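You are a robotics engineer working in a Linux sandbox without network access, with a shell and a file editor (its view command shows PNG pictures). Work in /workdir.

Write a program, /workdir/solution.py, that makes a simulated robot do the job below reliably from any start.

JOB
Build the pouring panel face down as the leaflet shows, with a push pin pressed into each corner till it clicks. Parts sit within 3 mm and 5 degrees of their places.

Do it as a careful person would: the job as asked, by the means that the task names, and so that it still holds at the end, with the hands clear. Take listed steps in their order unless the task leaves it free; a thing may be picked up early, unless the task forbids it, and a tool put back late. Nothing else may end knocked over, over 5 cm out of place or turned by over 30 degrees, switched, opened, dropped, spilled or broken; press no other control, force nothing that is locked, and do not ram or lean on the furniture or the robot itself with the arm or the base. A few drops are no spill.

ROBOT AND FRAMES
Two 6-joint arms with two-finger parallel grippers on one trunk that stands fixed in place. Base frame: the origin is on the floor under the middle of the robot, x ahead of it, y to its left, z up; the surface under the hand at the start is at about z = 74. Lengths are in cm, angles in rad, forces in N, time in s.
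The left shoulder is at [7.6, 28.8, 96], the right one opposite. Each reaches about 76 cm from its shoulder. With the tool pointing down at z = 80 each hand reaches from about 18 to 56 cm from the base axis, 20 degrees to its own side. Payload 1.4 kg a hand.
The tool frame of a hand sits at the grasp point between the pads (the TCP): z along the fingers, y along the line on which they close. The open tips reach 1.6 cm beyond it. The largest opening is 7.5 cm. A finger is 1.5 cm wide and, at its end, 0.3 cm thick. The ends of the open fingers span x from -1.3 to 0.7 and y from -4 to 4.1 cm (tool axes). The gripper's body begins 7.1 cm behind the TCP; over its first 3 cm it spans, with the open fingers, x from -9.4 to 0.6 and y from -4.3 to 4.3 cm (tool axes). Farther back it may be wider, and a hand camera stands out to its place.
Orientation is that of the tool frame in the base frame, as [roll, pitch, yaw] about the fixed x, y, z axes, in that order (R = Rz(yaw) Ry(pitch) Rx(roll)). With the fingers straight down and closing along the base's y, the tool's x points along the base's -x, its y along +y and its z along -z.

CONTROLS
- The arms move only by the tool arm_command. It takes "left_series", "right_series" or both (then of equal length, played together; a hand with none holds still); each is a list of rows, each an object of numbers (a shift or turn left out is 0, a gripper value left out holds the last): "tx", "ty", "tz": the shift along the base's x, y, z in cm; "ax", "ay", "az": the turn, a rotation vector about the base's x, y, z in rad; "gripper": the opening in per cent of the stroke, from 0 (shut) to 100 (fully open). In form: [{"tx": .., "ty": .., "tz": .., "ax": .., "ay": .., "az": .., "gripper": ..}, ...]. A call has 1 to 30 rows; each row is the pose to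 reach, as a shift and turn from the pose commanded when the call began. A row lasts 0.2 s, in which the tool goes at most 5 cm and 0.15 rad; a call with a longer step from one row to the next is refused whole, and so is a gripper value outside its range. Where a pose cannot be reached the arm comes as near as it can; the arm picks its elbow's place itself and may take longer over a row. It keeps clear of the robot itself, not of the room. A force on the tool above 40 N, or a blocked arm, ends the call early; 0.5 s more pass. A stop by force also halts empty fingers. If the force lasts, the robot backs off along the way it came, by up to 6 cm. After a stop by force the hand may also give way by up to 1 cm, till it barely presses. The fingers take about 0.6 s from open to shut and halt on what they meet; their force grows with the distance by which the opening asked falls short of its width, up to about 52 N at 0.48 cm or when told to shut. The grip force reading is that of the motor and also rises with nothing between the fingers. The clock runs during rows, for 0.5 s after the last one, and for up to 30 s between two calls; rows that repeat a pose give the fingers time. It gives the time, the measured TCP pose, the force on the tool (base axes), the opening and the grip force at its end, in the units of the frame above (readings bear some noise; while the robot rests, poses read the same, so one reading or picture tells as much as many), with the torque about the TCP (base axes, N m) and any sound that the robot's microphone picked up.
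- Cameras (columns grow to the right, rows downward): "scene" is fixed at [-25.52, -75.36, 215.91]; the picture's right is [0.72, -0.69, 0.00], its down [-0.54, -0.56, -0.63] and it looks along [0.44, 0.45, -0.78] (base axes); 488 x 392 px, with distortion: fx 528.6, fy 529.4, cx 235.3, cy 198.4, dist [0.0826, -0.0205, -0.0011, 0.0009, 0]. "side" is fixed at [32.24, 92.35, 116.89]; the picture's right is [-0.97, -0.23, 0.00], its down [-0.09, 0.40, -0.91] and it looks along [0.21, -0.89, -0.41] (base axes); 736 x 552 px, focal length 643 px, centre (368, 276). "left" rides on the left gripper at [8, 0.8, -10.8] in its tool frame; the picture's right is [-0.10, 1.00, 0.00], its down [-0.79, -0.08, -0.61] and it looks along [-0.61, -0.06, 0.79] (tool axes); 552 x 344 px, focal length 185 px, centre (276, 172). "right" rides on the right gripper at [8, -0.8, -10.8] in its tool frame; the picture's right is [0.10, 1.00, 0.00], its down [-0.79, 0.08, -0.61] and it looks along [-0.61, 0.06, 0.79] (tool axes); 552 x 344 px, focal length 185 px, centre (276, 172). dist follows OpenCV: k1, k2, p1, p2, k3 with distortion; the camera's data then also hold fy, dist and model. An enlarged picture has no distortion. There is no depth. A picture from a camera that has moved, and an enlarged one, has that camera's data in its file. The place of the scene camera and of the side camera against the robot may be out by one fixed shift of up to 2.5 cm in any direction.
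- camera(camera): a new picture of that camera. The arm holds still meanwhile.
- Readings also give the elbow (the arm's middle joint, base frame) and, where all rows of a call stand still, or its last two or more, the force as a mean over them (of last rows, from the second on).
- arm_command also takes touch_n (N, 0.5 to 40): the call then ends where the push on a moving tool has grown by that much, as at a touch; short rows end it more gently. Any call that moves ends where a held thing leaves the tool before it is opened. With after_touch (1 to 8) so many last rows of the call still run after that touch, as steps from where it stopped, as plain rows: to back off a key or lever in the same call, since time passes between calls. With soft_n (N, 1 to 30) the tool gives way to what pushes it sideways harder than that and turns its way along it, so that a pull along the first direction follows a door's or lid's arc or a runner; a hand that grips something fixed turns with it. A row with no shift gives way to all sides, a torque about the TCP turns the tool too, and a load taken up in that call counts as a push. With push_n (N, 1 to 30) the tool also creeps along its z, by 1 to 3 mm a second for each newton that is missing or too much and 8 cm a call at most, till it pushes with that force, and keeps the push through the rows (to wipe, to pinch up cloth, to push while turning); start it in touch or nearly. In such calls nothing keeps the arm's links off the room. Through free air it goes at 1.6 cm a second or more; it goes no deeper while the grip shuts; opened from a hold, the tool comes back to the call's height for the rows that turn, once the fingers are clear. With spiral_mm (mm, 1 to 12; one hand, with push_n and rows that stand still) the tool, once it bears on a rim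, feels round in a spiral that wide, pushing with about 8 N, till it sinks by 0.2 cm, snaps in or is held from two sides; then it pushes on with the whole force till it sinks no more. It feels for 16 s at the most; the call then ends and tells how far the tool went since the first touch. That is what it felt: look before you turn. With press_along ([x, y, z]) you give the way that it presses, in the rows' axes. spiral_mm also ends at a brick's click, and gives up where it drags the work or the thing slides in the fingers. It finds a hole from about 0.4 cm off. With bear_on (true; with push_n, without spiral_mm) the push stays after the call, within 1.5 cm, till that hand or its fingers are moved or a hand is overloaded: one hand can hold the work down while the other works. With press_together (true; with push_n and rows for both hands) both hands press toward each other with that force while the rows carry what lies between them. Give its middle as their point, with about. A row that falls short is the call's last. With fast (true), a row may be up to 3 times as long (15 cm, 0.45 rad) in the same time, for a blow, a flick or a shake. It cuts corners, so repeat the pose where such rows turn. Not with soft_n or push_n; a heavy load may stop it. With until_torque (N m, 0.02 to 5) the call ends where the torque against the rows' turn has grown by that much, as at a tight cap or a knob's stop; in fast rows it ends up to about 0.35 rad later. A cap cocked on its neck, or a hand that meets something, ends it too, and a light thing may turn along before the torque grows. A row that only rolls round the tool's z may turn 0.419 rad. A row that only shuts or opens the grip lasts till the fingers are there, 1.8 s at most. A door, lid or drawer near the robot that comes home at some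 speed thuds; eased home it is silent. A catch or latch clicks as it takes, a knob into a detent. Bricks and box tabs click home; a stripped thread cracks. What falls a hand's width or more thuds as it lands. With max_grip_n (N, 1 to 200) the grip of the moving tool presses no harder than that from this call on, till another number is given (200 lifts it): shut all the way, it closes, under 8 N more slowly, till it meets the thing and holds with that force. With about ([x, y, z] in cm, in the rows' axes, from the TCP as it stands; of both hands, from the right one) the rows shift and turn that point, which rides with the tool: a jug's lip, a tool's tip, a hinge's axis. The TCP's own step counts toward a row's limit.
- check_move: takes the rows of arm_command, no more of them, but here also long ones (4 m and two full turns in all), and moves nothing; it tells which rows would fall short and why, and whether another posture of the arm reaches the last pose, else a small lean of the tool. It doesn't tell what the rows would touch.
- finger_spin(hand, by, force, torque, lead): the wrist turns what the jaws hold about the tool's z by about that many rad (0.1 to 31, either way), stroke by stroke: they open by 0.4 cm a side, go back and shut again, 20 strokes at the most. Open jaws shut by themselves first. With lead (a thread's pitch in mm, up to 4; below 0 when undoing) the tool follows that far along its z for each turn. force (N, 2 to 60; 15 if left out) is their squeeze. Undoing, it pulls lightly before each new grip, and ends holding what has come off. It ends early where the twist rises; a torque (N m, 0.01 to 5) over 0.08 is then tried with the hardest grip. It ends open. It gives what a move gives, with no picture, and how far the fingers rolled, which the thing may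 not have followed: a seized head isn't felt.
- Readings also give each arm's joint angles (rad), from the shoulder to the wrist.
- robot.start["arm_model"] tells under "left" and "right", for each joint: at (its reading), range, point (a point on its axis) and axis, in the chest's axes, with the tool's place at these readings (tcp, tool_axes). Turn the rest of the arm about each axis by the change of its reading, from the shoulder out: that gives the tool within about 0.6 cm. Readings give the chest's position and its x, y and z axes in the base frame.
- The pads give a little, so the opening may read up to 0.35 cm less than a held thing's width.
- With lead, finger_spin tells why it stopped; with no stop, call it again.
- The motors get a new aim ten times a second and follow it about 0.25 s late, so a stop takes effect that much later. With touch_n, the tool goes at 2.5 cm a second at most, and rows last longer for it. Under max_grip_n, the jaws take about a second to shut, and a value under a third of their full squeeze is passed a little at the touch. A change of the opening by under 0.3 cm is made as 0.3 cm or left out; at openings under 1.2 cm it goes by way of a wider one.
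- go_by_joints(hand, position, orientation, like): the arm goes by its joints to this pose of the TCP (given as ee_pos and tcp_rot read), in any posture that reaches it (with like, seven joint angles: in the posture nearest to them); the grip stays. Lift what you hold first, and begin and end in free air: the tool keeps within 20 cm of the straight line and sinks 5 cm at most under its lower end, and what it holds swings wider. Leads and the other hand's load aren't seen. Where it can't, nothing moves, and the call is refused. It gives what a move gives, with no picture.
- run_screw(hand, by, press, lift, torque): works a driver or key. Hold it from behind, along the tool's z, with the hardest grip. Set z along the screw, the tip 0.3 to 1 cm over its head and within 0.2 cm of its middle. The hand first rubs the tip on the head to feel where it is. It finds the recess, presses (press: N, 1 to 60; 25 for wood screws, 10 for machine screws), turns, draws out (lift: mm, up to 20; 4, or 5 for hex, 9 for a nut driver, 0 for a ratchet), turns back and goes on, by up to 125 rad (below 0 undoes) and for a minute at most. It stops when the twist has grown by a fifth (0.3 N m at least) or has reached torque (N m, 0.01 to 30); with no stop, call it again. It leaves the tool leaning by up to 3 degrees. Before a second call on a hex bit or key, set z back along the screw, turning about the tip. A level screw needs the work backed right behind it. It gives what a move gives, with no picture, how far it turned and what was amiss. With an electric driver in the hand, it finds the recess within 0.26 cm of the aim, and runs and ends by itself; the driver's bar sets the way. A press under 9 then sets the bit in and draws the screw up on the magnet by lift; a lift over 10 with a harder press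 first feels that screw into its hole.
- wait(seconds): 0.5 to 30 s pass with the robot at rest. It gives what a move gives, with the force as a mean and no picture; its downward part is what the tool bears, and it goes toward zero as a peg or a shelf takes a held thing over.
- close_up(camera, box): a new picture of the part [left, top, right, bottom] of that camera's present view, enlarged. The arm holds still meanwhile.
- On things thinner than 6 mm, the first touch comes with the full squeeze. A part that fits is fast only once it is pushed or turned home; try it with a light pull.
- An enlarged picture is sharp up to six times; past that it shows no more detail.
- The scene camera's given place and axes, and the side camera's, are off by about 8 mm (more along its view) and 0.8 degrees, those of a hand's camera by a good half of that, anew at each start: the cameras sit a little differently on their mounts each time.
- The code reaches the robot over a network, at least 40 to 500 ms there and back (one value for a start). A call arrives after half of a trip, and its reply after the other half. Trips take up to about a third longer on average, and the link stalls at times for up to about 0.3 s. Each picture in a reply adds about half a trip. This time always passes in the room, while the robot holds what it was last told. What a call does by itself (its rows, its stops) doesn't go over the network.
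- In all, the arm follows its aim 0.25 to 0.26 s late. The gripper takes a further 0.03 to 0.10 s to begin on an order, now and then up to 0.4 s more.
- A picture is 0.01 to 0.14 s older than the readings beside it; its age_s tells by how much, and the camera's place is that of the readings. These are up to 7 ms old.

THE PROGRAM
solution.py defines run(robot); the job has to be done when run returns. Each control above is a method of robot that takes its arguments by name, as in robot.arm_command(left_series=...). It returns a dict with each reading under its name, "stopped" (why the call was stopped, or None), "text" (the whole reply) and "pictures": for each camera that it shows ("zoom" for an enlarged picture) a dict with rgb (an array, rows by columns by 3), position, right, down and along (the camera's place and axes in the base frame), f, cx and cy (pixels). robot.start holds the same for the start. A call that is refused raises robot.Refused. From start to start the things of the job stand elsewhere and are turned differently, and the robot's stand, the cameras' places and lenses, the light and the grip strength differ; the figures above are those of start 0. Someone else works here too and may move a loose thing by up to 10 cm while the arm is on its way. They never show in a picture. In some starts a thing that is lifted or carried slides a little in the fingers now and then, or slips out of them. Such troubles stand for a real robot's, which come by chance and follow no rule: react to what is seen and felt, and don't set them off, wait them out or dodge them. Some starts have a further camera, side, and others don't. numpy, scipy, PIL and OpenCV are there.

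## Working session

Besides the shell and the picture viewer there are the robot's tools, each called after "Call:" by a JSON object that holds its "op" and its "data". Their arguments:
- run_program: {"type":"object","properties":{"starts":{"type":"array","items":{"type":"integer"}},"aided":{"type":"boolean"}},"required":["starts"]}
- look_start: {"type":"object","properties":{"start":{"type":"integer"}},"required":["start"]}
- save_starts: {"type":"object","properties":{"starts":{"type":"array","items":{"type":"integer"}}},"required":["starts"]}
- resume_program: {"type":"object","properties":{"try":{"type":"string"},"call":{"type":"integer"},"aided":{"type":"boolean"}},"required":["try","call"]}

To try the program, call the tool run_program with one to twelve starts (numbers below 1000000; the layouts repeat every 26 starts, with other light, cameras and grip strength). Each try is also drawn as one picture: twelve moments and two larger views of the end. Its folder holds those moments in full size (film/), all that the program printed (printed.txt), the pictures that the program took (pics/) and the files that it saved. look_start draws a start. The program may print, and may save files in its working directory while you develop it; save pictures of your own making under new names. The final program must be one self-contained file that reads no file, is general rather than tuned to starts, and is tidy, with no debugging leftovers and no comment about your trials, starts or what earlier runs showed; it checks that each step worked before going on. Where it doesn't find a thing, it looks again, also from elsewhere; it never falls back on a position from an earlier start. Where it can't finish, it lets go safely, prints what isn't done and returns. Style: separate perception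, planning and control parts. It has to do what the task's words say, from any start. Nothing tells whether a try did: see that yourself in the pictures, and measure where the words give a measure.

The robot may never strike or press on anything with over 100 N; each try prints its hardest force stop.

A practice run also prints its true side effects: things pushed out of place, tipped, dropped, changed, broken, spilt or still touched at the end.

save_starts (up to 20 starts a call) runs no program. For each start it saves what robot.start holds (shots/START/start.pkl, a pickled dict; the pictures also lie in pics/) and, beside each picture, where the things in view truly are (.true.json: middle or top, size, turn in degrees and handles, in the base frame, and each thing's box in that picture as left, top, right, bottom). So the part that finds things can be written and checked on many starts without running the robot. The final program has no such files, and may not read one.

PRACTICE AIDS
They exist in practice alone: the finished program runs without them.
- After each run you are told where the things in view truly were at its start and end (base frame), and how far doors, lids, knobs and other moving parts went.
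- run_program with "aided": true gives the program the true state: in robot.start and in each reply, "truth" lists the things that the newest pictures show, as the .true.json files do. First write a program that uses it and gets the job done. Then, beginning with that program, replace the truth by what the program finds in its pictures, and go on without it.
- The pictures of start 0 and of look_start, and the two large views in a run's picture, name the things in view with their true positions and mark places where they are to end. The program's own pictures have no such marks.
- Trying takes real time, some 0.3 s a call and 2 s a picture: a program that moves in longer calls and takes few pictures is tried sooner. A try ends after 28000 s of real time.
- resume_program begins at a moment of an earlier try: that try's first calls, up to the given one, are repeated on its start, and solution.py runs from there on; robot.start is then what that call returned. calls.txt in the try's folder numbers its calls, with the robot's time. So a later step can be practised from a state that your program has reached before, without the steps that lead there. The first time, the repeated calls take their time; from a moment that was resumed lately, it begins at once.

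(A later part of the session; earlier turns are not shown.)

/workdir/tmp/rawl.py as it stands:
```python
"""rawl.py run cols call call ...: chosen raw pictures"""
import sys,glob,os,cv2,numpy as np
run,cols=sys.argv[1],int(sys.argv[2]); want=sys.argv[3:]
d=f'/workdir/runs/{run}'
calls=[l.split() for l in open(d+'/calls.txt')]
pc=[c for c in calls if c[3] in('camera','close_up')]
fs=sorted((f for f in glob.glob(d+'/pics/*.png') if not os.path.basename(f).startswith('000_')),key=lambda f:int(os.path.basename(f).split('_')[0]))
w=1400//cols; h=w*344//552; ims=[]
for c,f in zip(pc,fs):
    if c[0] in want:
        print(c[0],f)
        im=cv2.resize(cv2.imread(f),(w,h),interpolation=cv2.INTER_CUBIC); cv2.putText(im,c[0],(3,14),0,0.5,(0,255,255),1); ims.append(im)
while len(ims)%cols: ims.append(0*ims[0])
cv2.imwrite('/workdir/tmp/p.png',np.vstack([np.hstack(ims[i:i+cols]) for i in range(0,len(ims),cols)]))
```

View /workdir/tmp/p.png

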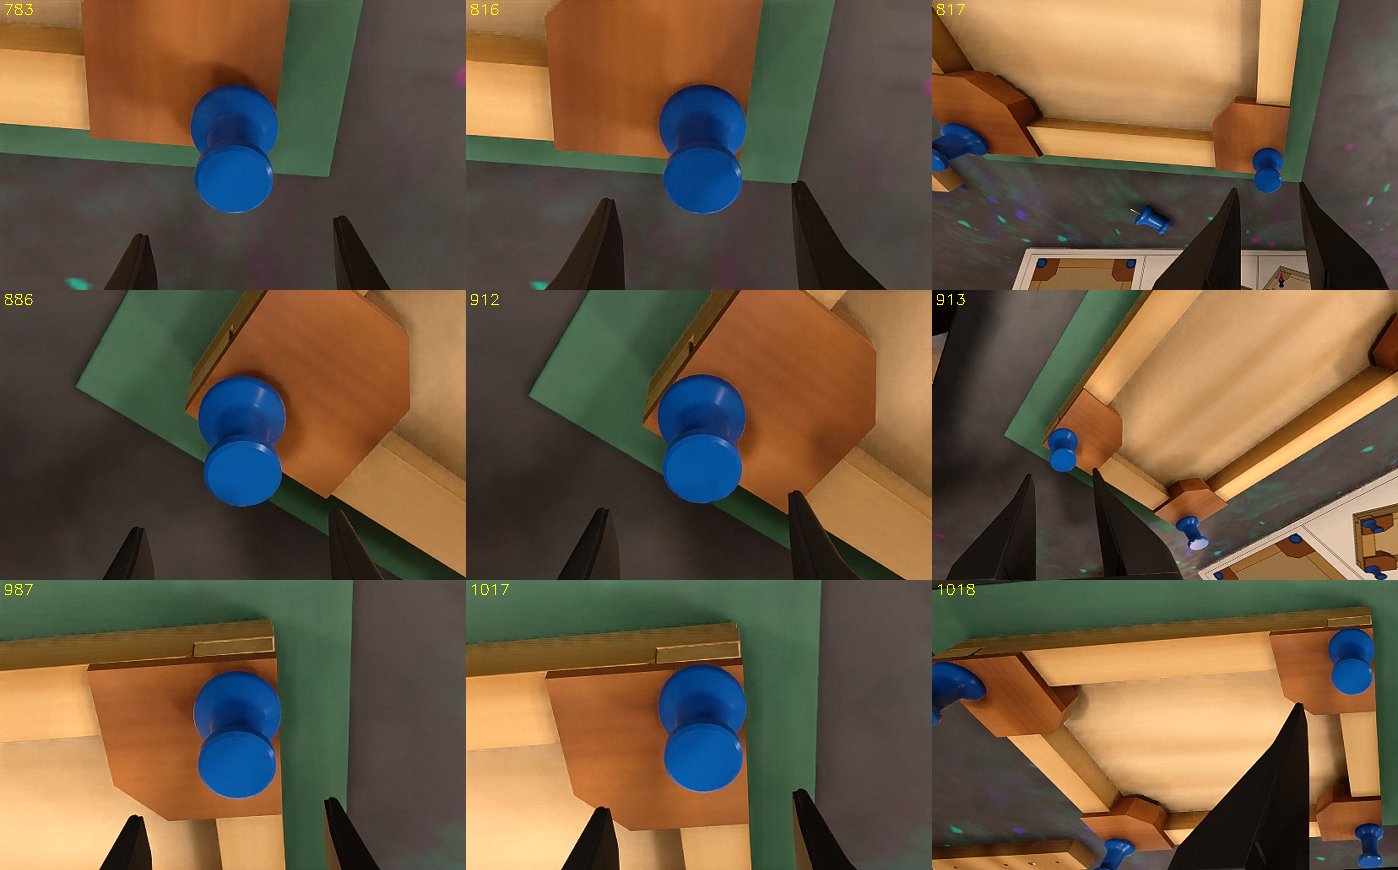

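```bash
cd /workdir && awk '$1>=676 && $1<=737 {printf "%s:%.1f%s ", $1,$2-p,substr($4,1,1)} {p=$2} END{print ""}' runs/076_start292/calls.txt | fold -w 200; echo; awk '$1>=783 && $1<=817 {printf "%s:%.1f%s ", $1,$2-p,substr($4,1,1)} {p=$2} END{print ""}' runs/076_start292/calls.txt | fold -w 200;  python3 tmp/rawl.py 076_start292 2 678 679 735 736; grep -n "PRESS_FORCE\|SETTING_FORCES\|PRESS_POINT" src/*.py | head -5; python3 tmp/push.py 06 07 | head -12
```

```text
676:0.4c 677:4.6a 678:0.3c 679:0.5c 680:2.7a 681:1.2a 682:1.2a 683:1.2a 684:1.3a 685:1.3a 686:1.2a 687:1.2a 688:1.2a 689:1.2a 690:1.2a 691:1.2a 692:1.2a 693:1.2a 694:1.2a 695:1.2a 696:1.8a 697:2.4a 69
8:2.2a 699:2.3a 700:1.7a 701:1.3a 702:1.2a 703:1.2a 704:1.2a 705:1.2a 706:1.2a 707:1.2a 708:1.2a 709:1.8a 710:2.4a 711:2.2a 712:2.2a 713:2.2a 714:1.8a 715:2.4a 716:3.0a 717:1.8a 718:1.2a 719:1.2a 720:
1.3a 721:1.3a 722:1.1a 723:1.3a 724:1.2a 725:1.8a 726:2.4a 727:2.2a 728:2.2a 729:2.2a 730:1.8a 731:2.4a 732:3.0a 733:1.8a 734:2.4a 735:0.3c 736:0.5c 737:5.3a 

783:0.3c 784:0.4c 785:2.5a 786:1.2a 787:1.2a 788:1.2a 789:1.2a 790:1.2a 791:1.2a 792:1.2a 793:1.3a 794:1.2a 795:1.2a 796:1.2a 797:1.2a 798:1.2a 799:1.3a 800:1.2a 801:1.2a 802:1.8a 803:2.4a 804:1.8a 80
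5:2.0a 806:1.8a 807:1.8a 808:1.8a 809:1.8a 810:1.8a 811:1.9a 812:1.8a 813:2.6a 814:1.8a 815:2.2a 816:0.3c 817:0.5c 
678 /workdir/runs/076_start292/pics/732_zoom.png
679 /workdir/runs/076_start292/pics/733_zoom.png
735 /workdir/runs/076_start292/pics/791_zoom.png
736 /workdir/runs/076_start292/pics/792_zoom.png
src/f_plan.py:105:PRESS_POINT = np.array([-0.1, 0, 0.42])
src/f_plan.py:106:SETTING_FORCES = (2.5, 5.0, 0.0)
src/f_plan.py:107:PRESS_FORCE = 26.0
src/f_plan.py:408:        tools = tool_pose(pin.pose[:3, 3] + 1.85 * UP, yaw, lean) @ make_pose(at=-PRESS_POINT)
src/f_plan.py:414:                lag = hand.arm.lag_for(q, -PRESS_FORCE * UP, PRESS_POINT)
228
Counter({2: 196, 3: 24, 4: 5, 0: 3}) Counter({10: 95, 5: 51, 15: 29, 20: 25, 25: 25, 30: 3})
[[ 1.00e-02  1.00e-02 -2.30e-01  8.40e-01  5.00e+00  1.72e+00]
 [ 2.00e-02  3.00e-02  1.90e-01  8.50e-01  5.00e+00  1.77e+00]
 [ 4.00e-02  7.00e-02  3.50e-01  9.10e-01  1.00e+01  1.79e+00]
 [ 7.00e-02  1.10e-01  4.50e-01  1.25e+00  1.00e+01  1.81e+00]
 [ 9.00e-02  1.40e-01  5.30e-01  1.83e+00  1.50e+01  1.84e+00]
 [ 1.50e-01  2.20e-01  6.30e-01  2.21e+00  2.50e+01  2.14e+00]
 [ 3.20e-01  4.30e-01  7.20e-01  2.44e+00  3.00e+01  2.26e+00]]
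063_start220 810 [0.44 1.1  0.84 0.81 1.5  0.03] 20 g1.8 4:.09,.63 8:.05,.41 | g1.8 4:.06,.53 9:.09,.37 13:.17,.17 17:.33,-.02 22:.24,-.45
063_start228 834 [0.48 1.13 0.84 0.75 1.79 0.4 ] 30 g2.09 4:.03,.65 8:.13,.27 | g1.8 4:.10,.65 9:.13,.54 13:.21,.39 17:.23,-.09
063_start229 577 [ 0.49  1.1   0.84  0.88  1.59 -0.02] 20 g2.22 4:.16,.48 8:.19,.28 | g2.08 4:.12,.33 9:.21,.25 13:.26,.06 17:.35,-.45
```

View /workdir/tmp/p.png

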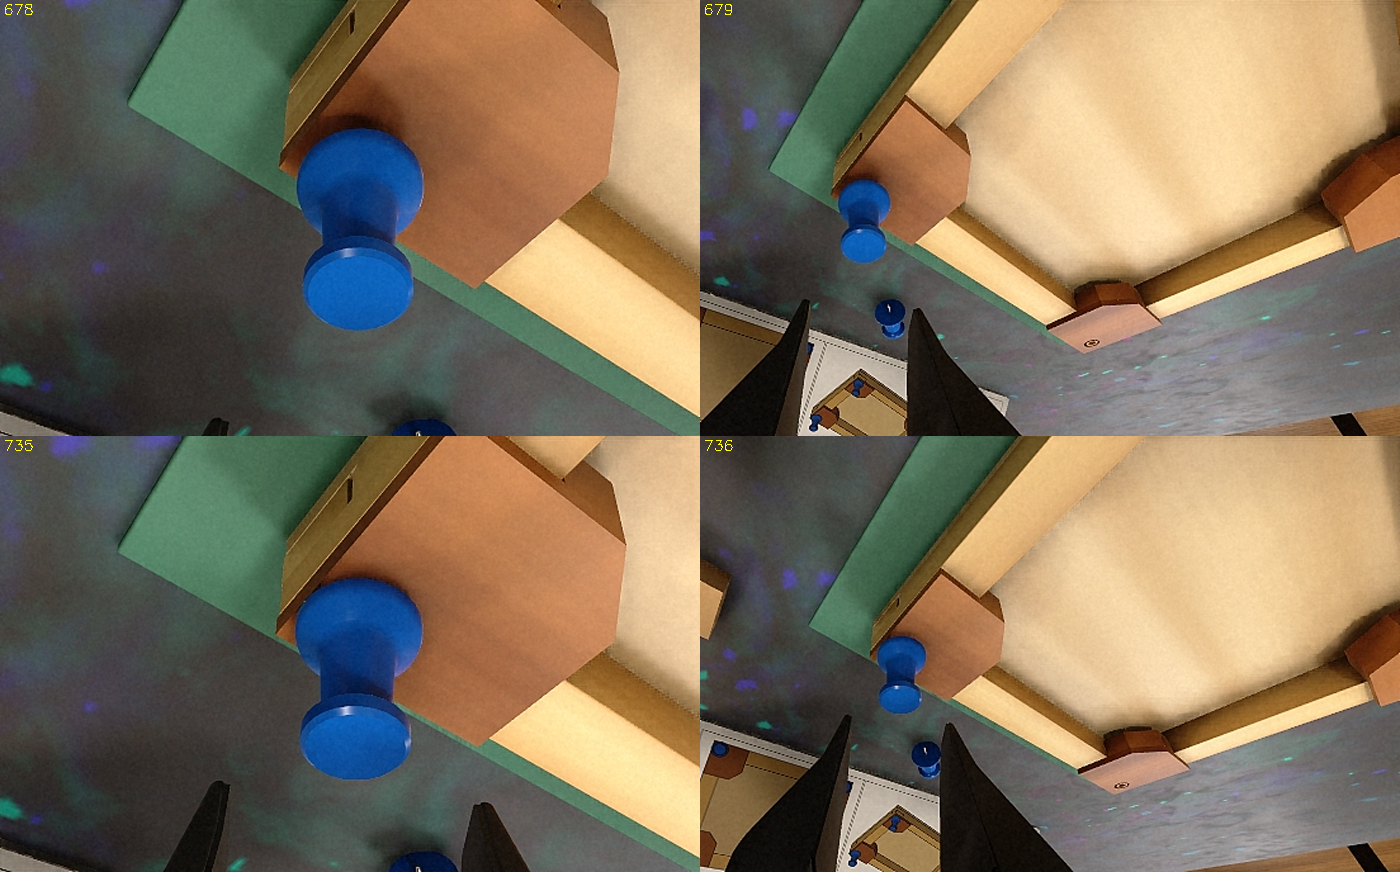

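```bash
cd /workdir && cat src/h_survey.py; python3 tmp/raw.py 076_start285 1 60 5 1; head -70 runs/076_start285/calls.txt | awk '{printf "%s:%s:%s ", $1,$2,substr($4,1,3)} END{print ""}' | fold -w 200
```

```text
class Robot:
    """Both hands at one scene; while one works, the other waits at the side."""

    def __init__(self, robot, scene):
        self.scene = scene
        self.hands = [Hand(robot, name) for name in ('right', 'left')]
        self.lookouts = {hand: Lookouts(hand) for hand in self.hands}
        self.out = list(self.hands)

    def park(self, keep=None):
        for hand in [hand for hand in self.out if hand is not keep]:
            side = hand.arm.side
            self.go(hand, hand.arm.solve(tool_pose((24, -52 * side, 100), -0.9 * side)))
            self.out.remove(hand)

    def use(self, hand):
        self.park(keep=hand)
        self.out = [hand]

    def go(self, hand, q, gap=None):
        path = route(self.scene, hand, q, gap)
        if path is None:
            raise Trouble(f'the {hand.name} hand has no clear way')
        hand.travel(path, gap=gap)

    def visit(self, hand, merit):
        """Takes the hand to its best lookout."""
        self.use(hand)
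        index, path = self.lookouts[hand].best(self.scene, merit)
        hand.travel(path)
        return index

    def recover(self):
        """Notes a part that has left the fingers, and takes the hands clear."""
        for hand in self.out:
            part = hand.load
            if part and hand.gap < hand.grasp.width - 1:
                hand.release(FULL_GAP)
                self.scene.forget(part)
            if self.scene.clearance(carry(hand.pose, outline(hand)), hand.load) < 1.0:
                hand.withdraw()
            if hand.stopped:
                hand.resync()


class Survey:
    """Finds the panel, calibrates both arms on it, and finds the other things."""

    SIGHTINGS = 10
    LOOKS = 24
    OVERVIEWS = ((48, 9), (40, -3), (48, 21), (57, 3), (38, 14))

    def __init__(self, robot):
        self.robot, self.scene = robot, robot.scene
        self.beginnings = 0
        self.dice = np.random.default_rng(0)

    def overview(self, hand, middle):
        """A high view of the table around a place, which also gives the camera's colour cast."""
        lookouts = self.robot.lookouts[hand]
        x, y = grid(np.linspace(-15, 15, 7), np.linspace(-24, 24, 7))
        high = hand.arm.tool(lookouts.q)[:, 2, 3] > 94
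        self.robot.visit(hand, high * lookouts.sight(np.c_[x + middle[0], y + middle[1], 0 * x + PANEL_Z]).sum(1))
        view = hand.look()
        colour = Chart(view, TABLE_Z).table_colour()
        hand.gain = view.gain = np.float32(view.gain * TABLE_GREY / colour)
        return view

    def find_panel(self, hand, middle):
        chart = Chart(self.overview(hand, middle), PANEL_Z)
        leads = [lead for lead in chart.by_colour(PANEL, [], 0.4)
                 if norm(lead.place[:2] - middle) < 35 and lead.place[0] > STAND.bounds[1][0] + PANEL_HALF[0]]
        for lead in leads[:2]:
            panel = Body(PANEL, flat_pose(*lead.place, lead.yaw))
            if self.sight(hand, Calibration(hand.arm, panel, anchored=False), [panel]):
                return panel
        raise Trouble('the panel is not to be seen')

    def find_panel_again(self, hand):
        """Looks for the panel, with the parts on it, around the place where it was."""
        scene, panel = self.scene, self.scene.panel
        before = panel.pose
        for aside in ((0, 0, 0), (-6, 8, 0), (-6, -8, 0), (8, 0, 0)):
            chart = Chart(self.overview(hand, before[:3, 3] + aside), PANEL_Z + 0.5)
            for _, _, place, yaw in chart.by_colour(PANEL, hand.in_view(chart.view.camera), 0.4)[:2]:
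                panel.pose = flat_pose(*place[:2], PANEL_Z, yaw_of(before) + wrap(2 * (yaw - yaw_of(before))) / 2)
                view = hand.look(panel.corners(), margin=3.0)
                fit = align([view], scene.things, {panel: spread(1.2, 0.08, 0.2, 0.004)}, 3.5, scene.assembly())
                DEBUG('view', view, scene.assembly(), scene.things, f'refind {fit.support()[0]:.2f}')
                if fit.support()[0] > 0.52 and fit.support()[1] > 60:
                    scene.panel_lost = False
                    return
            panel.pose = before
        raise Trouble('the panel is not to be found')

    def sight(self, hand, calibration, things):
        """Measures where the camera is against the panel, and learns from it."""
        panel, doubt = calibration.panel, calibration.doubt(hand.q) + spread(0.15, 0.005)
        slack = float(np.clip(2 * np.sqrt(np.trace(doubt[:3, :3]) + 400 * np.trace(doubt[3:, 3:])), 0.8, 5))
        view = hand.look(panel.corners(), margin=slack)
        fit = align([view], things, {view.camera: doubt}, slack, [panel])
        share, count = fit.support()
        DEBUG('sight', view, [panel], things, share, count, slack)
        if share > 0.4 and count > 60:
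            calibration.add(hand.q, hand.play, view.camera.pose, fit.doubt(view.camera))
        return share > 0.4 and count > 60

    def calibrate(self, hand, anchored):
        panel = self.scene.panel
        calibration = Calibration(hand.arm, panel, anchored)
        lookouts = self.robot.lookouts[hand]
        marks = carry(panel.pose, np.c_[np.vstack([DOWELS, (DOWELS + np.roll(DOWELS, 1, 0)) / 2]), np.ones(8)])
        fresh = (lookouts.sight(marks) > 0.15).sum(1) >= 7
        misses = 0
        while misses < 5:
            misses += not self.sight(hand, calibration, self.scene.things)
            if len(calibration.sightings) == self.SIGHTINGS:
                return
            news = np.linalg.slogdet(np.eye(6) + calibration.doubt(lookouts.q) @ np.linalg.inv(spread(0.1, 0.004)))[1]
            fresh &= lookouts.elsewhere(0.25)
            self.robot.visit(hand, news * fresh)
        raise Trouble(f'the {hand.name} camera does not make out the panel')

    def find_leaflet(self):
        x, y = grid((22, 30), np.linspace(-28, 28, 9))
        foot = self.scene.panel.pose[:3, 3] + np.c_[x, y, 0 * x]
        finder = LeafletFinder(self.scene)
        for hand in self.robot.hands[::-1]:
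            lookouts = self.robot.lookouts[hand]
            merit = lookouts.sight(foot).sum(1)
            for _ in range(5):
                self.robot.visit(hand, merit)
                finder.add(hand.look())
                leaflet = finder.leaflet()
                if leaflet:
                    return leaflet
                merit *= lookouts.elsewhere(0.6)
        return None

    def search(self, shapes, near=None):
        """Looks around, first near a place if one is given, till the scene holds all things of these shapes."""
        scene, robot = self.scene, self.robot
        x, y = grid(np.arange(20, 84, 4.0), np.arange(-56, 57, 4.0) + scene.panel.pose[1, 3])
        cells = np.c_[x, y, np.full(len(x), TABLE_Z + 1)]

        def around(place, reach):
            return np.exp(-0.5 * (norm(cells[:, :2] - place[:2]) / reach) ** 2)

        low = level_of(scene.without(*(hand.load for hand in robot.hands)), cells) < TABLE_Z + 7
        need = around(scene.panel.middle + (3, 0, 0), 45) * low * (x > scene.panel.middle[0] - 23)
        need *= 1 if near is None else 0.02 + around(near, 8)
        sights = {hand: robot.lookouts[hand].sight(cells) for hand in robot.hands}
        for turn in range(self.LOOKS):
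            if not any(scene.missing(shape) for shape in shapes if shape in PARTS or turn < 10):
                return
            merits = {hand: sight @ need * (1 if hand in robot.out else 0.6) * self.dice.uniform(0.85, 1, len(sight))
                      for hand, sight in sights.items()}
            hand = max(merits, key=lambda hand: merits[hand].max())
            index = robot.visit(hand, merits[hand])
            total = need.sum()
            need *= 1 - 0.9 * sights[hand][index]
            sights[hand][~robot.lookouts[hand].elsewhere(0.25)] = 0
            for place in scan(hand, scene, max(LIKELY, 0.8 - 0.02 * turn)):
                need += 0.03 * total * around(place, 2.5)
            DEBUG('log', f'look {turn} {hand.name} {hand.pose[:3, 3].round()} ' + ' '.join(str(len(scene.parts(s))) for s in [*PARTS, RACK]))

    def begin(self):
        """Till things are found, the hands keep above them all, and before the place where the leaflet may be."""
        scene, (first, second) = self.scene, self.robot.hands
        ceiling = Body(block_of('unknown things', 10, 100, -80, 90, 70, TABLE_Z + 5.5))
        scene.things, scene.guards = [], [Body(STAND), ceiling]
        first.arm.errors = second.arm.errors = ERROR_MEAN
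        self.beginnings += 1
        panel = scene.panel = self.find_panel(first, self.OVERVIEWS[(self.beginnings - 1) % len(self.OVERVIEWS)])
        wall = Body(block_of('unknown leaflet', LEAFLET_NEAREST, 60, -30, 30, -2, 30), make_pose(at=panel.pose[:3, 3]))
        scene.guards.append(wall)
        mat = scene.mat = Body(MAT_SHAPE, raised(panel.pose, TABLE_Z - PANEL_Z))
        scene.things += [panel, mat]
        mat.ride_on(panel)
        self.calibrate(first, anchored=False)
        self.overview(second, panel.middle)
        self.calibrate(second, anchored=True)
        mat.ride_on(None)
        leaflet = self.find_leaflet()
        if leaflet:
            scene.things.append(leaflet)
            scene.guards.remove(wall)
        self.search([*PARTS, RACK])
        scene.guards.remove(ceiling)
        scene.extent = np.vstack([thing.corners()[:, :2] for thing in scene.things])
232 232
1:3.2:arm 2:5.9:arm 3:6.0:cam 4:13.5:arm 5:15.4:arm 6:15.5:cam 7:16.4:clo 8:16.9:clo 9:24.2:arm 10:26.1:arm 11:26.3:clo 12:32.5:arm 13:32.6:clo 14:39.1:arm 15:39.2:clo 16:43.7:arm 17:43.8:clo 18:50.7:
arm 19:51.0:clo 20:57.3:arm 21:57.4:clo 22:62.5:arm 23:62.6:clo 24:68.7:arm 25:68.9:clo 26:73.1:arm 27:73.2:clo 28:79.2:arm 29:83.0:arm 30:83.2:cam 31:83.5:clo 32:89.9:arm 33:90.0:clo 34:94.8:arm 35:9
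4.9:clo 36:102.3:arm 37:102.4:clo 38:109.7:arm 39:111.7:arm 40:111.9:clo 41:118.9:arm 42:119.1:clo 43:124.2:arm 44:124.3:clo 45:129.2:arm 46:129.3:clo 47:134.4:arm 48:134.5:clo 49:139.5:arm 50:139.7:c
lo 51:143.9:arm 52:144.1:cam 53:150.5:arm 54:150.7:cam 55:154.4:arm 56:154.6:cam 57:156.9:clo 58:157.4:clo 59:157.9:clo 60:158.4:clo 61:158.9:clo 62:159.6:clo 63:160.2:clo 64:160.9:clo 65:161.4:clo 66
:162.0:clo 67:162.8:clo 68:163.3:clo 69:169.9:arm 70:170.1:cam 
```

View /workdir/tmp/p.png

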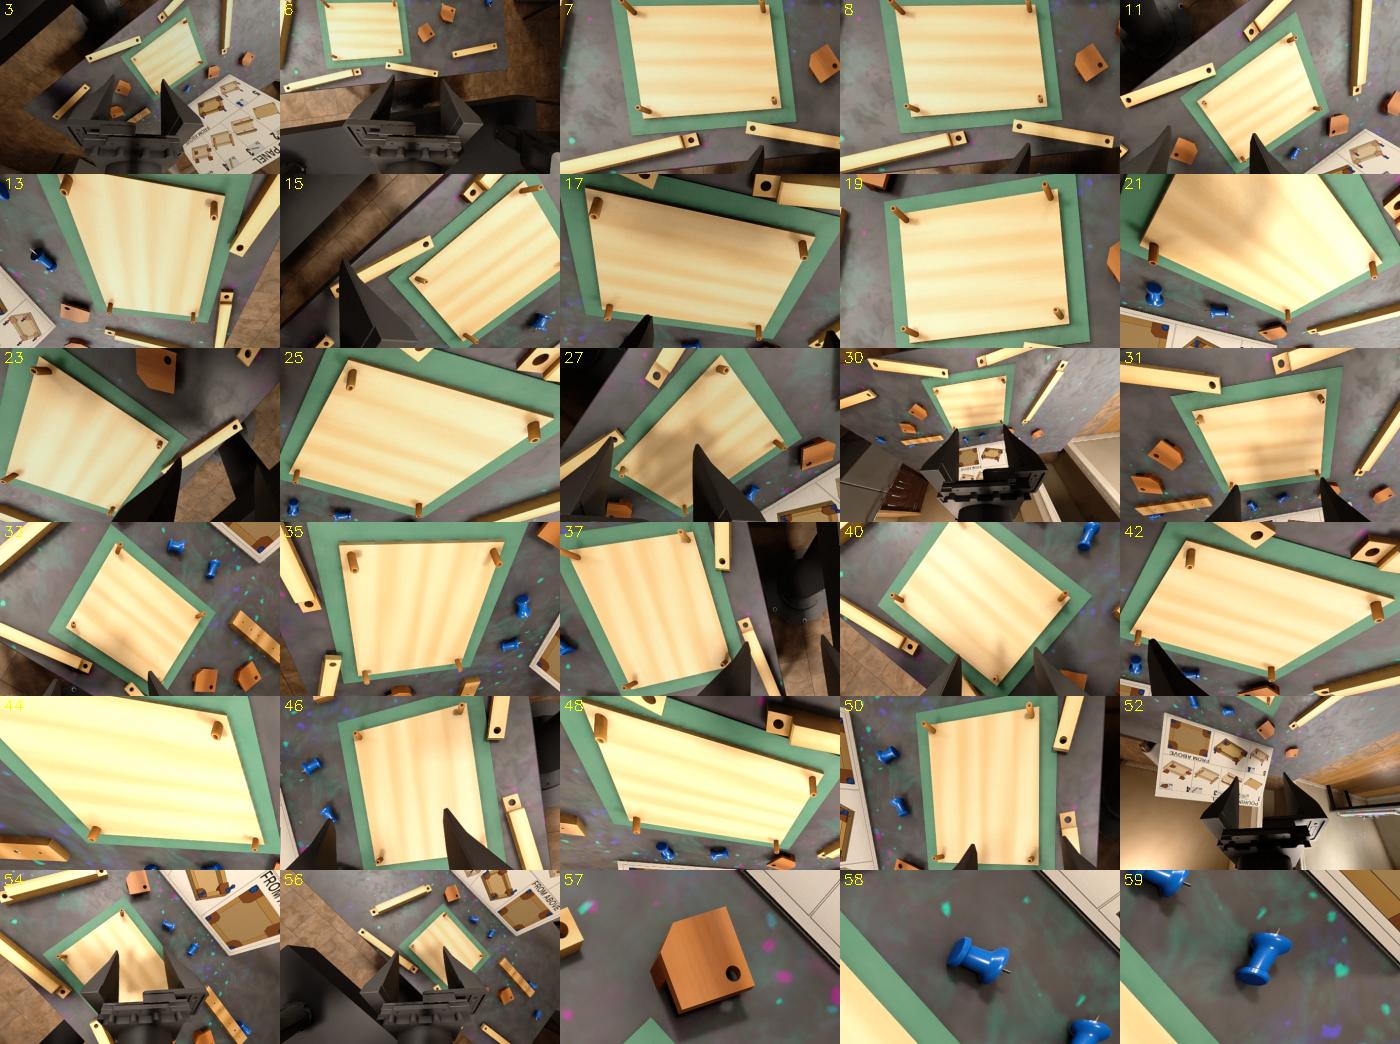

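```bash
cd /workdir && cat src/d_find.py | sed -n 1,175p; ls runs/076_start285/pics | sort -n | head -14
```

```text
CELL = 0.3
TABLE_GREY = 90     # the brightness to which pictures of the table are brought
LIKELY, SURE = 0.62, 0.85
EDGE_STEP = 0.5     # the change in the root of brightness, from cell to cell, that is half sure to be an edge

Lead = collections.namedtuple('Lead', 'promise shape place yaw')


def level_pose(shape, x=0, y=0, level=0, yaw=0):
    """A thing lying at rest."""
    return lying_pin(x, y, level, yaw) if shape is PIN else flat_pose(x, y, level, yaw)


# The other ways in which a part can come to lie.
ODD_RESTS = {shape: [rested(shape, rot_x(roll * DEG)) for roll in (90, -90, 180)] for shape in BARS}
ODD_RESTS[BLOCK] = [rested(BLOCK, turn(angle * DEG))
                    for turn, angle in ((rot_y, -29.7), (rot_x, 29.7), (rot_y, 90), (rot_x, -90), (rot_x, 180))]
ODD_RESTS[PIN] = [inverse(level_pose(PIN)) @ pose
                  for pose in (np.eye(4), *(rested(PIN, rot_y(angle * DEG)) for angle in (65, 120, 145)))]


def upright(body):
    return body.pose[2, 2] > 0.6


def look_alikes(shape, things):
    """The things against which a shape does not stand out."""
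    return [thing for thing in things if thing.shape is LEAFLET
            or (thing.shape is not MAT_SHAPE and (thing.shape is PIN) == (shape is PIN))]


def colour_map(view, shape, hiding, unknown):
    """How well each pixel suits a shape, or unknown where the hand or these things are; a block shows on pale wood."""
    rgb = view.image * view.gain
    suits = colour_kinds(rgb, view.gain)[..., BLUE if shape is PIN else WOOD]
    pale = [thing for thing in hiding if shape is BLOCK and thing.shape in (PANEL, *BARS)]
    if pale:
        redness = (rgb[..., 0] - rgb[..., 1]) / np.maximum(rgb[..., 0] - rgb[..., 2], 10)
        suits = np.where(view.cover(pale, 1), suits * soft(redness, 0.42, 0.56), suits)
    hidden = view.cover(view.camera.bodies() + [thing for thing in hiding if thing not in pale], 1)
    return np.float32(np.where(hidden, unknown, suits))


@functools.lru_cache(maxsize=None)
def stencils(shape):
    """For a range of turns: the shape's footprint less a band around it."""
    turns = {PIN: range(0, 180, 45), BLOCK: range(0, 90, 10)}.get(shape, range(-90, 90, 4))
    corners = carry(level_pose(shape), np.vstack([c for c in shape.corners if np.ptp(c[:, 0]) > 0.3]))
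    found = []
    for yaw in np.array(turns) * DEG:
        outline = (corners @ rot_z(yaw).T)[:, 1::-1] / CELL
        half = np.ceil(np.abs(outline).max(0) + 2.2 / CELL).astype(int)
        inside = np.zeros(2 * half[::-1] + 1, np.uint8)
        cv2.fillConvexPoly(inside, cv2.convexHull(np.int32((outline + half) * 8)), 1, shift=3)
        away = cv2.distanceTransform(1 - inside, cv2.DIST_L2, 3) * CELL
        core = cv2.erode(inside, np.ones((3, 3)))
        band = (away > 0.6) & (away < 1.9)
        found.append((yaw, np.float32(core / core.sum() - band / band.sum())))
    return found


class Chart:
    """A picture redrawn as a map, as if all that it shows lay at one level."""

    def __init__(self, view, level):
        self.view = view
        self.places = level_map(np.arange(12, 92, CELL), np.arange(-65, 80, CELL), level)
        self.pixels, depth = view.project(self.places)
        steep = angle_between(view.camera.pose[:3, 3] - self.places, UP) < 66 * DEG
        self.shown = view.inside(self.pixels, 2) & (depth > NEAREST) & steep
        self.rgb = view.colours(self.pixels)

    def redrawn(self, picture, unknown=0):
        return np.where(self.shown, cv2.remap(picture, np.float32(self.pixels), None, cv2.INTER_LINEAR), unknown)

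    def table_colour(self):
        """The table is the commonest of the dull colours below the camera."""
        hand = self.redrawn(self.view.cover(self.view.camera.bodies(), 1), 1)
        rgb = self.rgb[(hand == 0) & (self.places[..., 0] > 25)]
        vivid = np.ptp(rgb, axis=1) / (rgb.sum(1) + 20)
        return np.median(rgb[vivid < np.quantile(vivid, 0.4)], axis=0)

    def leads(self, shape, scores, least):
        """The peaks in a map of scores for each of the shape's stencils, best first."""
        best, turns = np.max(scores, 0), np.argmax(scores, 0)
        peaks = np.argwhere((best > least) & (best == cv2.dilate(best, np.ones((15, 15)))))
        found = [Lead(best[k, n], shape, self.places[k, n], stencils(shape)[turns[k, n]][0]) for k, n in peaks]
        return sorted(found, key=lambda lead: -lead.promise)

    def by_colour(self, shape, hiding, least=0.52):
        """Where the map has a patch of the shape's colour and size."""
        suits = self.redrawn(colour_map(self.view, shape, hiding, 0.35), 0.35)
        return self.leads(shape, [cv2.filter2D(suits, -1, stencil) for _, stencil in stencils(shape)], least)

    def by_edges(self, bar, things, ground):
        """Where edges that none of the things accounts for run like the sides of a bar, on one thing as the ground."""
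        known = self.view.cover(self.view.camera.bodies())
        columns, rows = Matches(self.view, things, things, 0, 2).pixels.round().astype(int).T
        known[rows, columns] = 1
        fresh = self.redrawn(cv2.dilate(known, np.ones((5, 5))), 1) == 0
        along_x, along_y = np.gradient(np.sqrt(self.rgb), axis=(0, 1))
        slope = along_x + 1j * along_y
        heading = -fresh.astype(int) * (slope ** 2).sum(-1) / ((np.abs(slope) ** 2).sum(-1) + EDGE_STEP ** 2)
        on_ground = self.redrawn(self.view.cover([ground], 20)) > 0
        scores = []
        for yaw, stencil in stencils(bar):
            rim = cv2.dilate(np.float32(stencil > 0), np.ones((3, 3))) - (stencil > 0)
            runs = np.float32(np.maximum((heading * np.exp(-2j * yaw)).real, 0))
            scores.append(cv2.filter2D(runs, -1, rim / rim.sum()) * on_ground)
        return self.leads(bar, scores, 0.3)


def overlay(view, bodies, things, slack):
    """Shifts each body on its level to where its outline best covers its colour; tells how well each does."""
    small = view.shrunk(3)
    suits = colour_map(small, bodies[0].shape, look_alikes(bodies[0].shape, things), 0.5)
    scores = []
    for body in bodies:
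        pixel, depth = small.project(body.middle)
        scale = small.focal / max(depth, 8)
        inside = small.cover([body])
        band = cv2.dilate(inside, np.ones((2 * int(0.3 * scale) + 3,) * 2)) - inside
        pad = int(slack * scale) + 1
        stencil = np.float32(inside / max(inside.sum(), 1) - band / max(band.sum(), 1))
        score = cv2.matchTemplate(np.pad(suits, pad, constant_values=0.5), stencil, cv2.TM_CCORR)
        _, best, _, shift = cv2.minMaxLoc(score)
        body.pose = shifted(body.pose, small.on_level(pixel + shift - pad, body.middle[2]) - body.middle)
        scores.append(best)
    return np.array(scores)


def likeness(fit, body):
    """How well a fitted body explains the pictures, scaled to the contrast of its edges; holes count for a third."""
    share, count = fit.support(body)
    holes = fit.holes & (fit.owner == fit.fitted.index(body))
    share = share if holes.sum() < 6 else (2 * share + fit.agree[holes].mean()) / 3
    return share * soft(count, 10, 30) * {PIN: 1.2, BLOCK: 1.2, RACK: 0.82}.get(body.shape, 1)


def guesses_at(lead, eye, things, rests):
    """Groups of near guesses at the thing behind a lead, one group for each way that it may lie and face."""
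    shape, sight = lead.shape, eye + np.outer(np.linspace(0.8, 1.01, 40), lead.place - eye)
    floor = level_of(things, sight)
    k = np.argmax(sight[:, 2] < floor + 1.25)
    if shape is PIN:
        turns = np.arange(0, 360, 15).reshape(4, 6)
    else:
        turns = np.add.outer((0, 90, 180, 270), (-6, 0, 6)) if shape is BLOCK else [(-2, 0, 2)]
    return [[Body(shape, level_pose(shape, *sight[k, :2], floor[k], lead.yaw + turn * DEG) @ rest) for turn in group]
            for rest in rests for group in turns]


def guesses_in_dowels(lead, eye, panel):
    """Groups of guesses at a pin that leans in a dowel near the line of sight to a lead."""
    tops = carry(panel.pose, np.c_[DOWELS, np.full(4, DOWEL_HEIGHT)])
    near = (norm(np.cross(tops + 1.5 * UP - eye, unit(lead.place - eye))) < 3) & (lead.shape is PIN)
    return [[Body(PIN, leaning_pin(top, yaw * DEG)) for yaw in group]
            for top in tops[near] for group in np.arange(0, 360, 15).reshape(6, 4)]


def uneven(body, things):
    """Whether there is a step in what lies under a body or right beside it."""
    away = carry(body.pose, body.shape.skin[::3]) - body.middle
    return np.ptp(level_of(things, body.middle + away + 0.4 * unit(away))) > 0.2


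def let_down(body, things, eye):
    """Moves a body along its line of sight, and tilts it, till it rests on what lies under it."""
    for _ in range(2):
        middle = body.middle
        away = carry(body.pose, body.shape.skin[::2]) - middle
        above = middle[2] + away[:, 2] - level_of(things, middle + away - 0.3 * unit(away))
        rows = np.c_[np.ones(len(away)), away[:, 1], -away[:, 0]]
000_left.json
000_left.png
000_right.json
000_right.png
000_scene.json
000_scene.png
000_side.json
000_side.png
004_right.json
004_right.png
008_right.json
008_right.png
009_zoom.json
009_zoom.png
```

```bash
cd /workdir && grep -n "def colour_kinds" -A28 src/*.py; grep -n "^class View" -A30 src/*.py; cat runs/076_start285/pics/004_right.json; ls dev
```

```text
src/c_fit.py:11:def colour_kinds(rgb, gain):
src/c_fit.py-12-    """How well each colour suits each material, from 0 to 1; gain is what the picture was multiplied by."""
src/c_fit.py-13-    r, g, b = rgb[..., 0], rgb[..., 1], rgb[..., 2]
src/c_fit.py-14-    total = r + g + b + 20
src/c_fit.py-15-    burnt = soft((rgb / gain)[..., :2].min(-1), 200, 235)
src/c_fit.py-16-    green = soft((g - r) / total, 0.015, 0.06) * soft((g - b) / total, -0.02, 0.01) * (1 - burnt)
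src/c_fit.py-17-    blue = soft((b - r) / total, 0.08, 0.18) * soft((b - g) / total, 0.02, 0.08)
src/c_fit.py-18-    warm = soft((r - b) / total, 0.05, 0.13) * (1 - green)
src/c_fit.py-19-    glare = np.maximum(soft(np.minimum(r, g), 200, 240), burnt)
src/c_fit.py-20-    grey = (1 - np.maximum(np.maximum(green, blue), warm)) * (1 - glare)
src/c_fit.py-21-    wood = np.maximum(warm, glare)
src/c_fit.py-22-    dark = 1 - soft(total, 70, 140)
src/c_fit.py-23-    kinds = np.ones(rgb.shape[:-1] + (10,), np.float32)
src/c_fit.py-24-    kinds[..., TABLE] = 0.25 + 0.75 * np.maximum(grey, dark)
src/c_fit.py-25-    kinds[..., MAT] = 0.05 + 0.95 * np.maximum(green, 0.6 * dark)
src/c_fit.py-26-    kinds[..., WOOD] = kinds[..., DOWEL] = kinds[..., CHERRY] = 0.03 + 0.97 * wood
src/c_fit.py-27-    kinds[..., BLUE] = 0.03 + 0.97 * np.maximum(blue, 0.3 * glare + 0.45 * soft(total, 80, 50))
src/c_fit.py-28-    return kinds
src/c_fit.py-29-
src/c_fit.py-30-
src/c_fit.py-31-class Camera:
src/c_fit.py-32-    """Where a picture was taken from; riders are (shape, pose in the camera's frame)."""
src/c_fit.py-33-
src/c_fit.py-34-    def __init__(self, pose, riders=()):
src/c_fit.py-35-        self.pose = pose
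src/c_fit.py-36-        self.riders = list(riders)
src/c_fit.py-37-
src/c_fit.py-38-    def bodies(self):
src/c_fit.py-39-        return [Body(shape, self.pose @ pose) for shape, pose in self.riders]
src/c_fit.py:47:class View:
src/c_fit.py-48-    """One picture without distortion; several may share a camera."""
src/c_fit.py-49-
src/c_fit.py-50-    def __init__(self, picture, camera, gain=1.0):
src/c_fit.py-51-        self.camera = camera
src/c_fit.py-52-        self.focal = picture['f']
src/c_fit.py-53-        self.centre = np.array([picture['cx'], picture['cy']]) - 0.5
src/c_fit.py-54-        self.image = cv2.GaussianBlur(np.float32(picture['rgb']), (0, 0), 0.7)
src/c_fit.py-55-        self.gain = np.float32(gain)
src/c_fit.py-56-        self.size = np.array(self.image.shape[1::-1])
src/c_fit.py-57-
src/c_fit.py-58-    def shrunk(self, times):
src/c_fit.py-59-        rgb = cv2.resize(self.image, None, fx=1 / times, fy=1 / times, interpolation=cv2.INTER_AREA)
src/c_fit.py-60-        cx, cy = (self.centre + 0.5) / times
src/c_fit.py-61-        return View(dict(rgb=rgb, f=self.focal / times, cx=cx, cy=cy), self.camera, self.gain)
src/c_fit.py-62-
src/c_fit.py-63-    def project(self, points):
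src/c_fit.py-64-        local = carry(inverse(self.camera.pose), points)
src/c_fit.py-65-        depth = local[..., 2]
src/c_fit.py-66-        return local[..., :2] / np.maximum(depth, 0.1)[..., None] * self.focal + self.centre, depth
src/c_fit.py-67-
src/c_fit.py-68-    def rays(self, pixels):
src/c_fit.py-69-        flat = (np.asarray(pixels, float) - self.centre) / self.focal
src/c_fit.py-70-        return np.concatenate([flat, np.ones(flat.shape[:-1] + (1,))], -1) @ self.camera.pose[:3, :3].T
src/c_fit.py-71-
src/c_fit.py-72-    def on_level(self, pixels, height):
src/c_fit.py-73-        rays, eye = self.rays(pixels), self.camera.pose[:3, 3]
src/c_fit.py-74-        return eye + rays * ((height - eye[2]) / np.minimum(rays[..., 2], -1e-3))[..., None]
src/c_fit.py-75-
src/c_fit.py-76-    def inside(self, pixels, margin=0):
src/c_fit.py-77-        return np.all((pixels >= margin) & (pixels <= self.size - 1 - margin), axis=-1)
{"position": [31.77, -1.21, 112.82], "right": [0.5105, 0.8269, 0.236], "down": [0.7298, -0.5617, 0.3898], "along": [0.4549, -0.0268, -0.8902], "f": 184.7, "cx": 276.0, "cy": 172.0, "age_s": 0.034}__pycache__
big.py
build.py
calfull.py
dims.py
ed.py
errmodel.py
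exp_blk.py
exp_body.py
exp_cal.py
exp_dims.py
exp_drag.py
exp_drop.py
exp_fric.py
exp_job.py
exp_lean.py
exp_one.py
exp_osc.py
exp_p4.py
exp_pin.py
exp_pin2.py
exp_pin3.py
exp_port.py
exp_press.py
exp_rec.py
exp_servo.py
fitcal.py
insp.py
jobsim.py
k0.py
layouts.py
lg.sh
maxtr.txt
mont.py
nsteps.txt
offs.txt
plansim.py
plansim2.py
plot.py
recs.py
replay.py
resume.txt
sol.py
stats.py
viz.py
vm.py
vv.py
xp.py
```

```bash
cd /workdir && cat src/e_kinematics.py | sed -n 1,110p; ls shots | head -40; cat runs/076_start285/pics/000_right.json
```

```text
# =============================================================== kinematics

SHOULDER_OUT, UPPER_ARM, FOREARM, FOREARM_OFFSET, WRIST = 2.0, 26.4, 24.5, 6.0, 7.4
WRIST_TO_TCP = np.array([4.4, 0.0, 16.63])
STIFFNESS = np.array([80, 80, 75, 10, 10, 10])     # of the motors, in N m / rad
LINK_MASSES = ((1, (0, 0, 13), 1.2), (2, (-5, 0, 12), 1.0), (3, (0, 0, 5), 0.45), (4, (0, 0, 3), 0.35),
               (5, (0, 0, 8), 0.7))

# What the motors' readings leave out, each with its usual size and its spread.
ZERO, BASE, SAG, PLAY, MOUNT = slice(0, 6), slice(6, 12), slice(12, 16), 16, slice(17, 23)
ERROR_MEAN = np.r_[np.zeros(10), -DEG, 0, np.array([0.05, 0.05, 0.55, 1.1, 0.15]) * DEG, np.zeros(6)]
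ERROR_SPREAD = np.r_[np.array([0.5, 0.6, 0.6, 3, 3, 3]) * DEG, 1.2, 0.8, 0.5, np.array([0.3, 0.6, 0.6]) * DEG,
                     np.array([0.03, 0.07, 0.12, 0.35, 0.03]) * DEG, 0.4, 0.4, 0.5, np.full(3, 0.4 * DEG)]


def read_pose(reply, name):
    return make_pose(Rotation.from_euler('xyz', reply[name + '_tcp_rot']).as_matrix(), reply[name + '_ee_pos'])


def tool_pose(at, yaw=0.0, lean=0.0):
    """Fingers down and the camera behind them, facing yaw; lean swings the fingers that way."""
    return make_pose(rot_z(yaw) @ rot_y(-lean) @ np.diag([-1.0, 1.0, -1.0]), at)


class Arm:
    """One arm: as its motors see it (frames, solve), and as it truly stands (links, tool, motors_for)."""

    def __init__(self, name, start):
        model = start['arm_model'][name]
        self.name = name
        self.side = -1 if name == 'left' else 1
        self.low, self.high = np.delete(model['range'], 2, axis=0).T
        self.root = np.array(start['chest position']) + [*model['point'][0][:2], model['point'][1][2]]
        self.errors = ERROR_MEAN.copy()
        self.nominal_mount = inverse(read_pose(start, name)) @ picture_pose(start['pictures'][name])

    def frames(self, angles):
        q = np.moveaxis(angles, -1, 0)
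        steps = (make_pose(rot_z(self.side * q[0]), self.root),
                 make_pose(rot_y(q[1]), (SHOULDER_OUT, 0, 0)),
                 make_pose(rot_y(q[2]), (0, 0, UPPER_ARM)),
                 make_pose(rot_y(q[3]), (-FOREARM_OFFSET, 0, FOREARM)),
                 make_pose(rot_x(self.side * (q[4] - np.pi / 2)), (0, 0, WRIST)),
                 make_pose(rot_z(self.side * q[5])),
                 make_pose(at=WRIST_TO_TCP))
        return list(itertools.accumulate(steps, np.matmul))

    def solve(self, pose, least_bend=0.26):
        """The joint angles for a tool pose, elbow up; where it is too far off, the elbow still keeps that bend."""
        wrist = pose[..., :3, 3] - pose[..., :3, :3] @ WRIST_TO_TCP - self.root
        heading = np.arctan2(wrist[..., 1], wrist[..., 0])
        local = rot_z(-heading) @ pose[..., :3, :3]
        pitch = np.arctan2(local[..., 0, 2], local[..., 2, 2]) % (2 * np.pi)
        swing = -np.arcsin(np.clip(local[..., 1, 2], -1, 1))
        roll = yaw_of(rot_x(-swing) @ rot_y(-pitch) @ local)
        out = norm(wrist[..., :2]) - SHOULDER_OUT - WRIST * np.sin(pitch)
        up = wrist[..., 2] - WRIST * np.cos(pitch)
        forearm = np.hypot(FOREARM, FOREARM_OFFSET)
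        cosine = (out ** 2 + up ** 2 - UPPER_ARM ** 2 - forearm ** 2) / (2 * UPPER_ARM * forearm)
        cosine = np.clip(cosine, -1, np.cos(least_bend))
        bend = np.arccos(cosine)
        shoulder = np.arctan2(out, up) - np.arctan2(forearm * np.sin(bend), UPPER_ARM + forearm * cosine)
        elbow = bend + np.arctan2(FOREARM_OFFSET, FOREARM)
        return np.stack([self.side * heading, shoulder, elbow, pitch - shoulder - elbow,
                         np.pi / 2 + self.side * swing, self.side * roll], -1)

    def bounded(self, q):
        """The nearest joint angles that keep off the stops."""
        return np.clip(q, self.low + 0.03, self.high - 0.03)

    def slack(self, q, errors):
        """How far the links stand from the motors' angles."""
        frames = self.frames(q)
        slack = errors[ZERO] + np.zeros_like(q)
        for joint, give in zip((1, 2, 3, 4), errors[SAG]):
            axis = frames[4][..., :3, 0] * self.side if joint == 4 else frames[0][..., :3, 1]
            lever = sum(mass * (carry(frames[link], at) - frames[joint][..., :3, 3])
                        for link, at, mass in LINK_MASSES if link >= joint)
            slack[..., joint] += give * 0.098 * (lever[..., 0] * axis[..., 1] - lever[..., 1] * axis[..., 0])
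        return slack

    def base_error(self, errors):
        return nudged(make_pose(at=self.root), errors[BASE]) @ make_pose(at=-self.root)

    def links(self, q, play=0.0, errors=None):
        """The true frames; play, from -1 to 1, tells on which side the first joint's gear bears."""
        errors = self.errors if errors is None else errors
        angles = q + self.slack(q, errors)
        angles[..., 0] -= play * errors[PLAY]
        base = self.base_error(errors)
        return [base @ frame for frame in self.frames(angles)]

    def tool(self, q, play=0.0):
        return self.links(q, play)[-1]

    def mount(self, errors=None):
        """The camera's pose in the tool frame."""
        return nudged(self.nominal_mount, (self.errors if errors is None else errors)[MOUNT])

    def motors_for(self, pose, rough=False):
        angles = self.solve(inverse(self.base_error(self.errors)) @ pose)
        q = angles - self.errors[ZERO]
        return q if rough else angles - self.slack(q, self.errors)

    def slope(self, q, point):
        """How a point of the tool moves with each joint."""
        return (carry(self.frames(q + 1e-4 * np.eye(6))[-1], point) - carry(self.frames(q)[-1], point)) / 1e-4

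0
1
10
11
12
13
14
15
16
17
18
19
2
20
21
22
23
24
25
3
4
5
6
7
8
9
{"position": [22.16, -15.4, 113.35], "right": [-0.1, 0.9949, 0.0134], "down": [0.7806, 0.0701, 0.6211], "along": [0.617, 0.0726, -0.7836], "f": 184.7, "cx": 276.0, "cy": 172.0, "age_s": 0.027}
```

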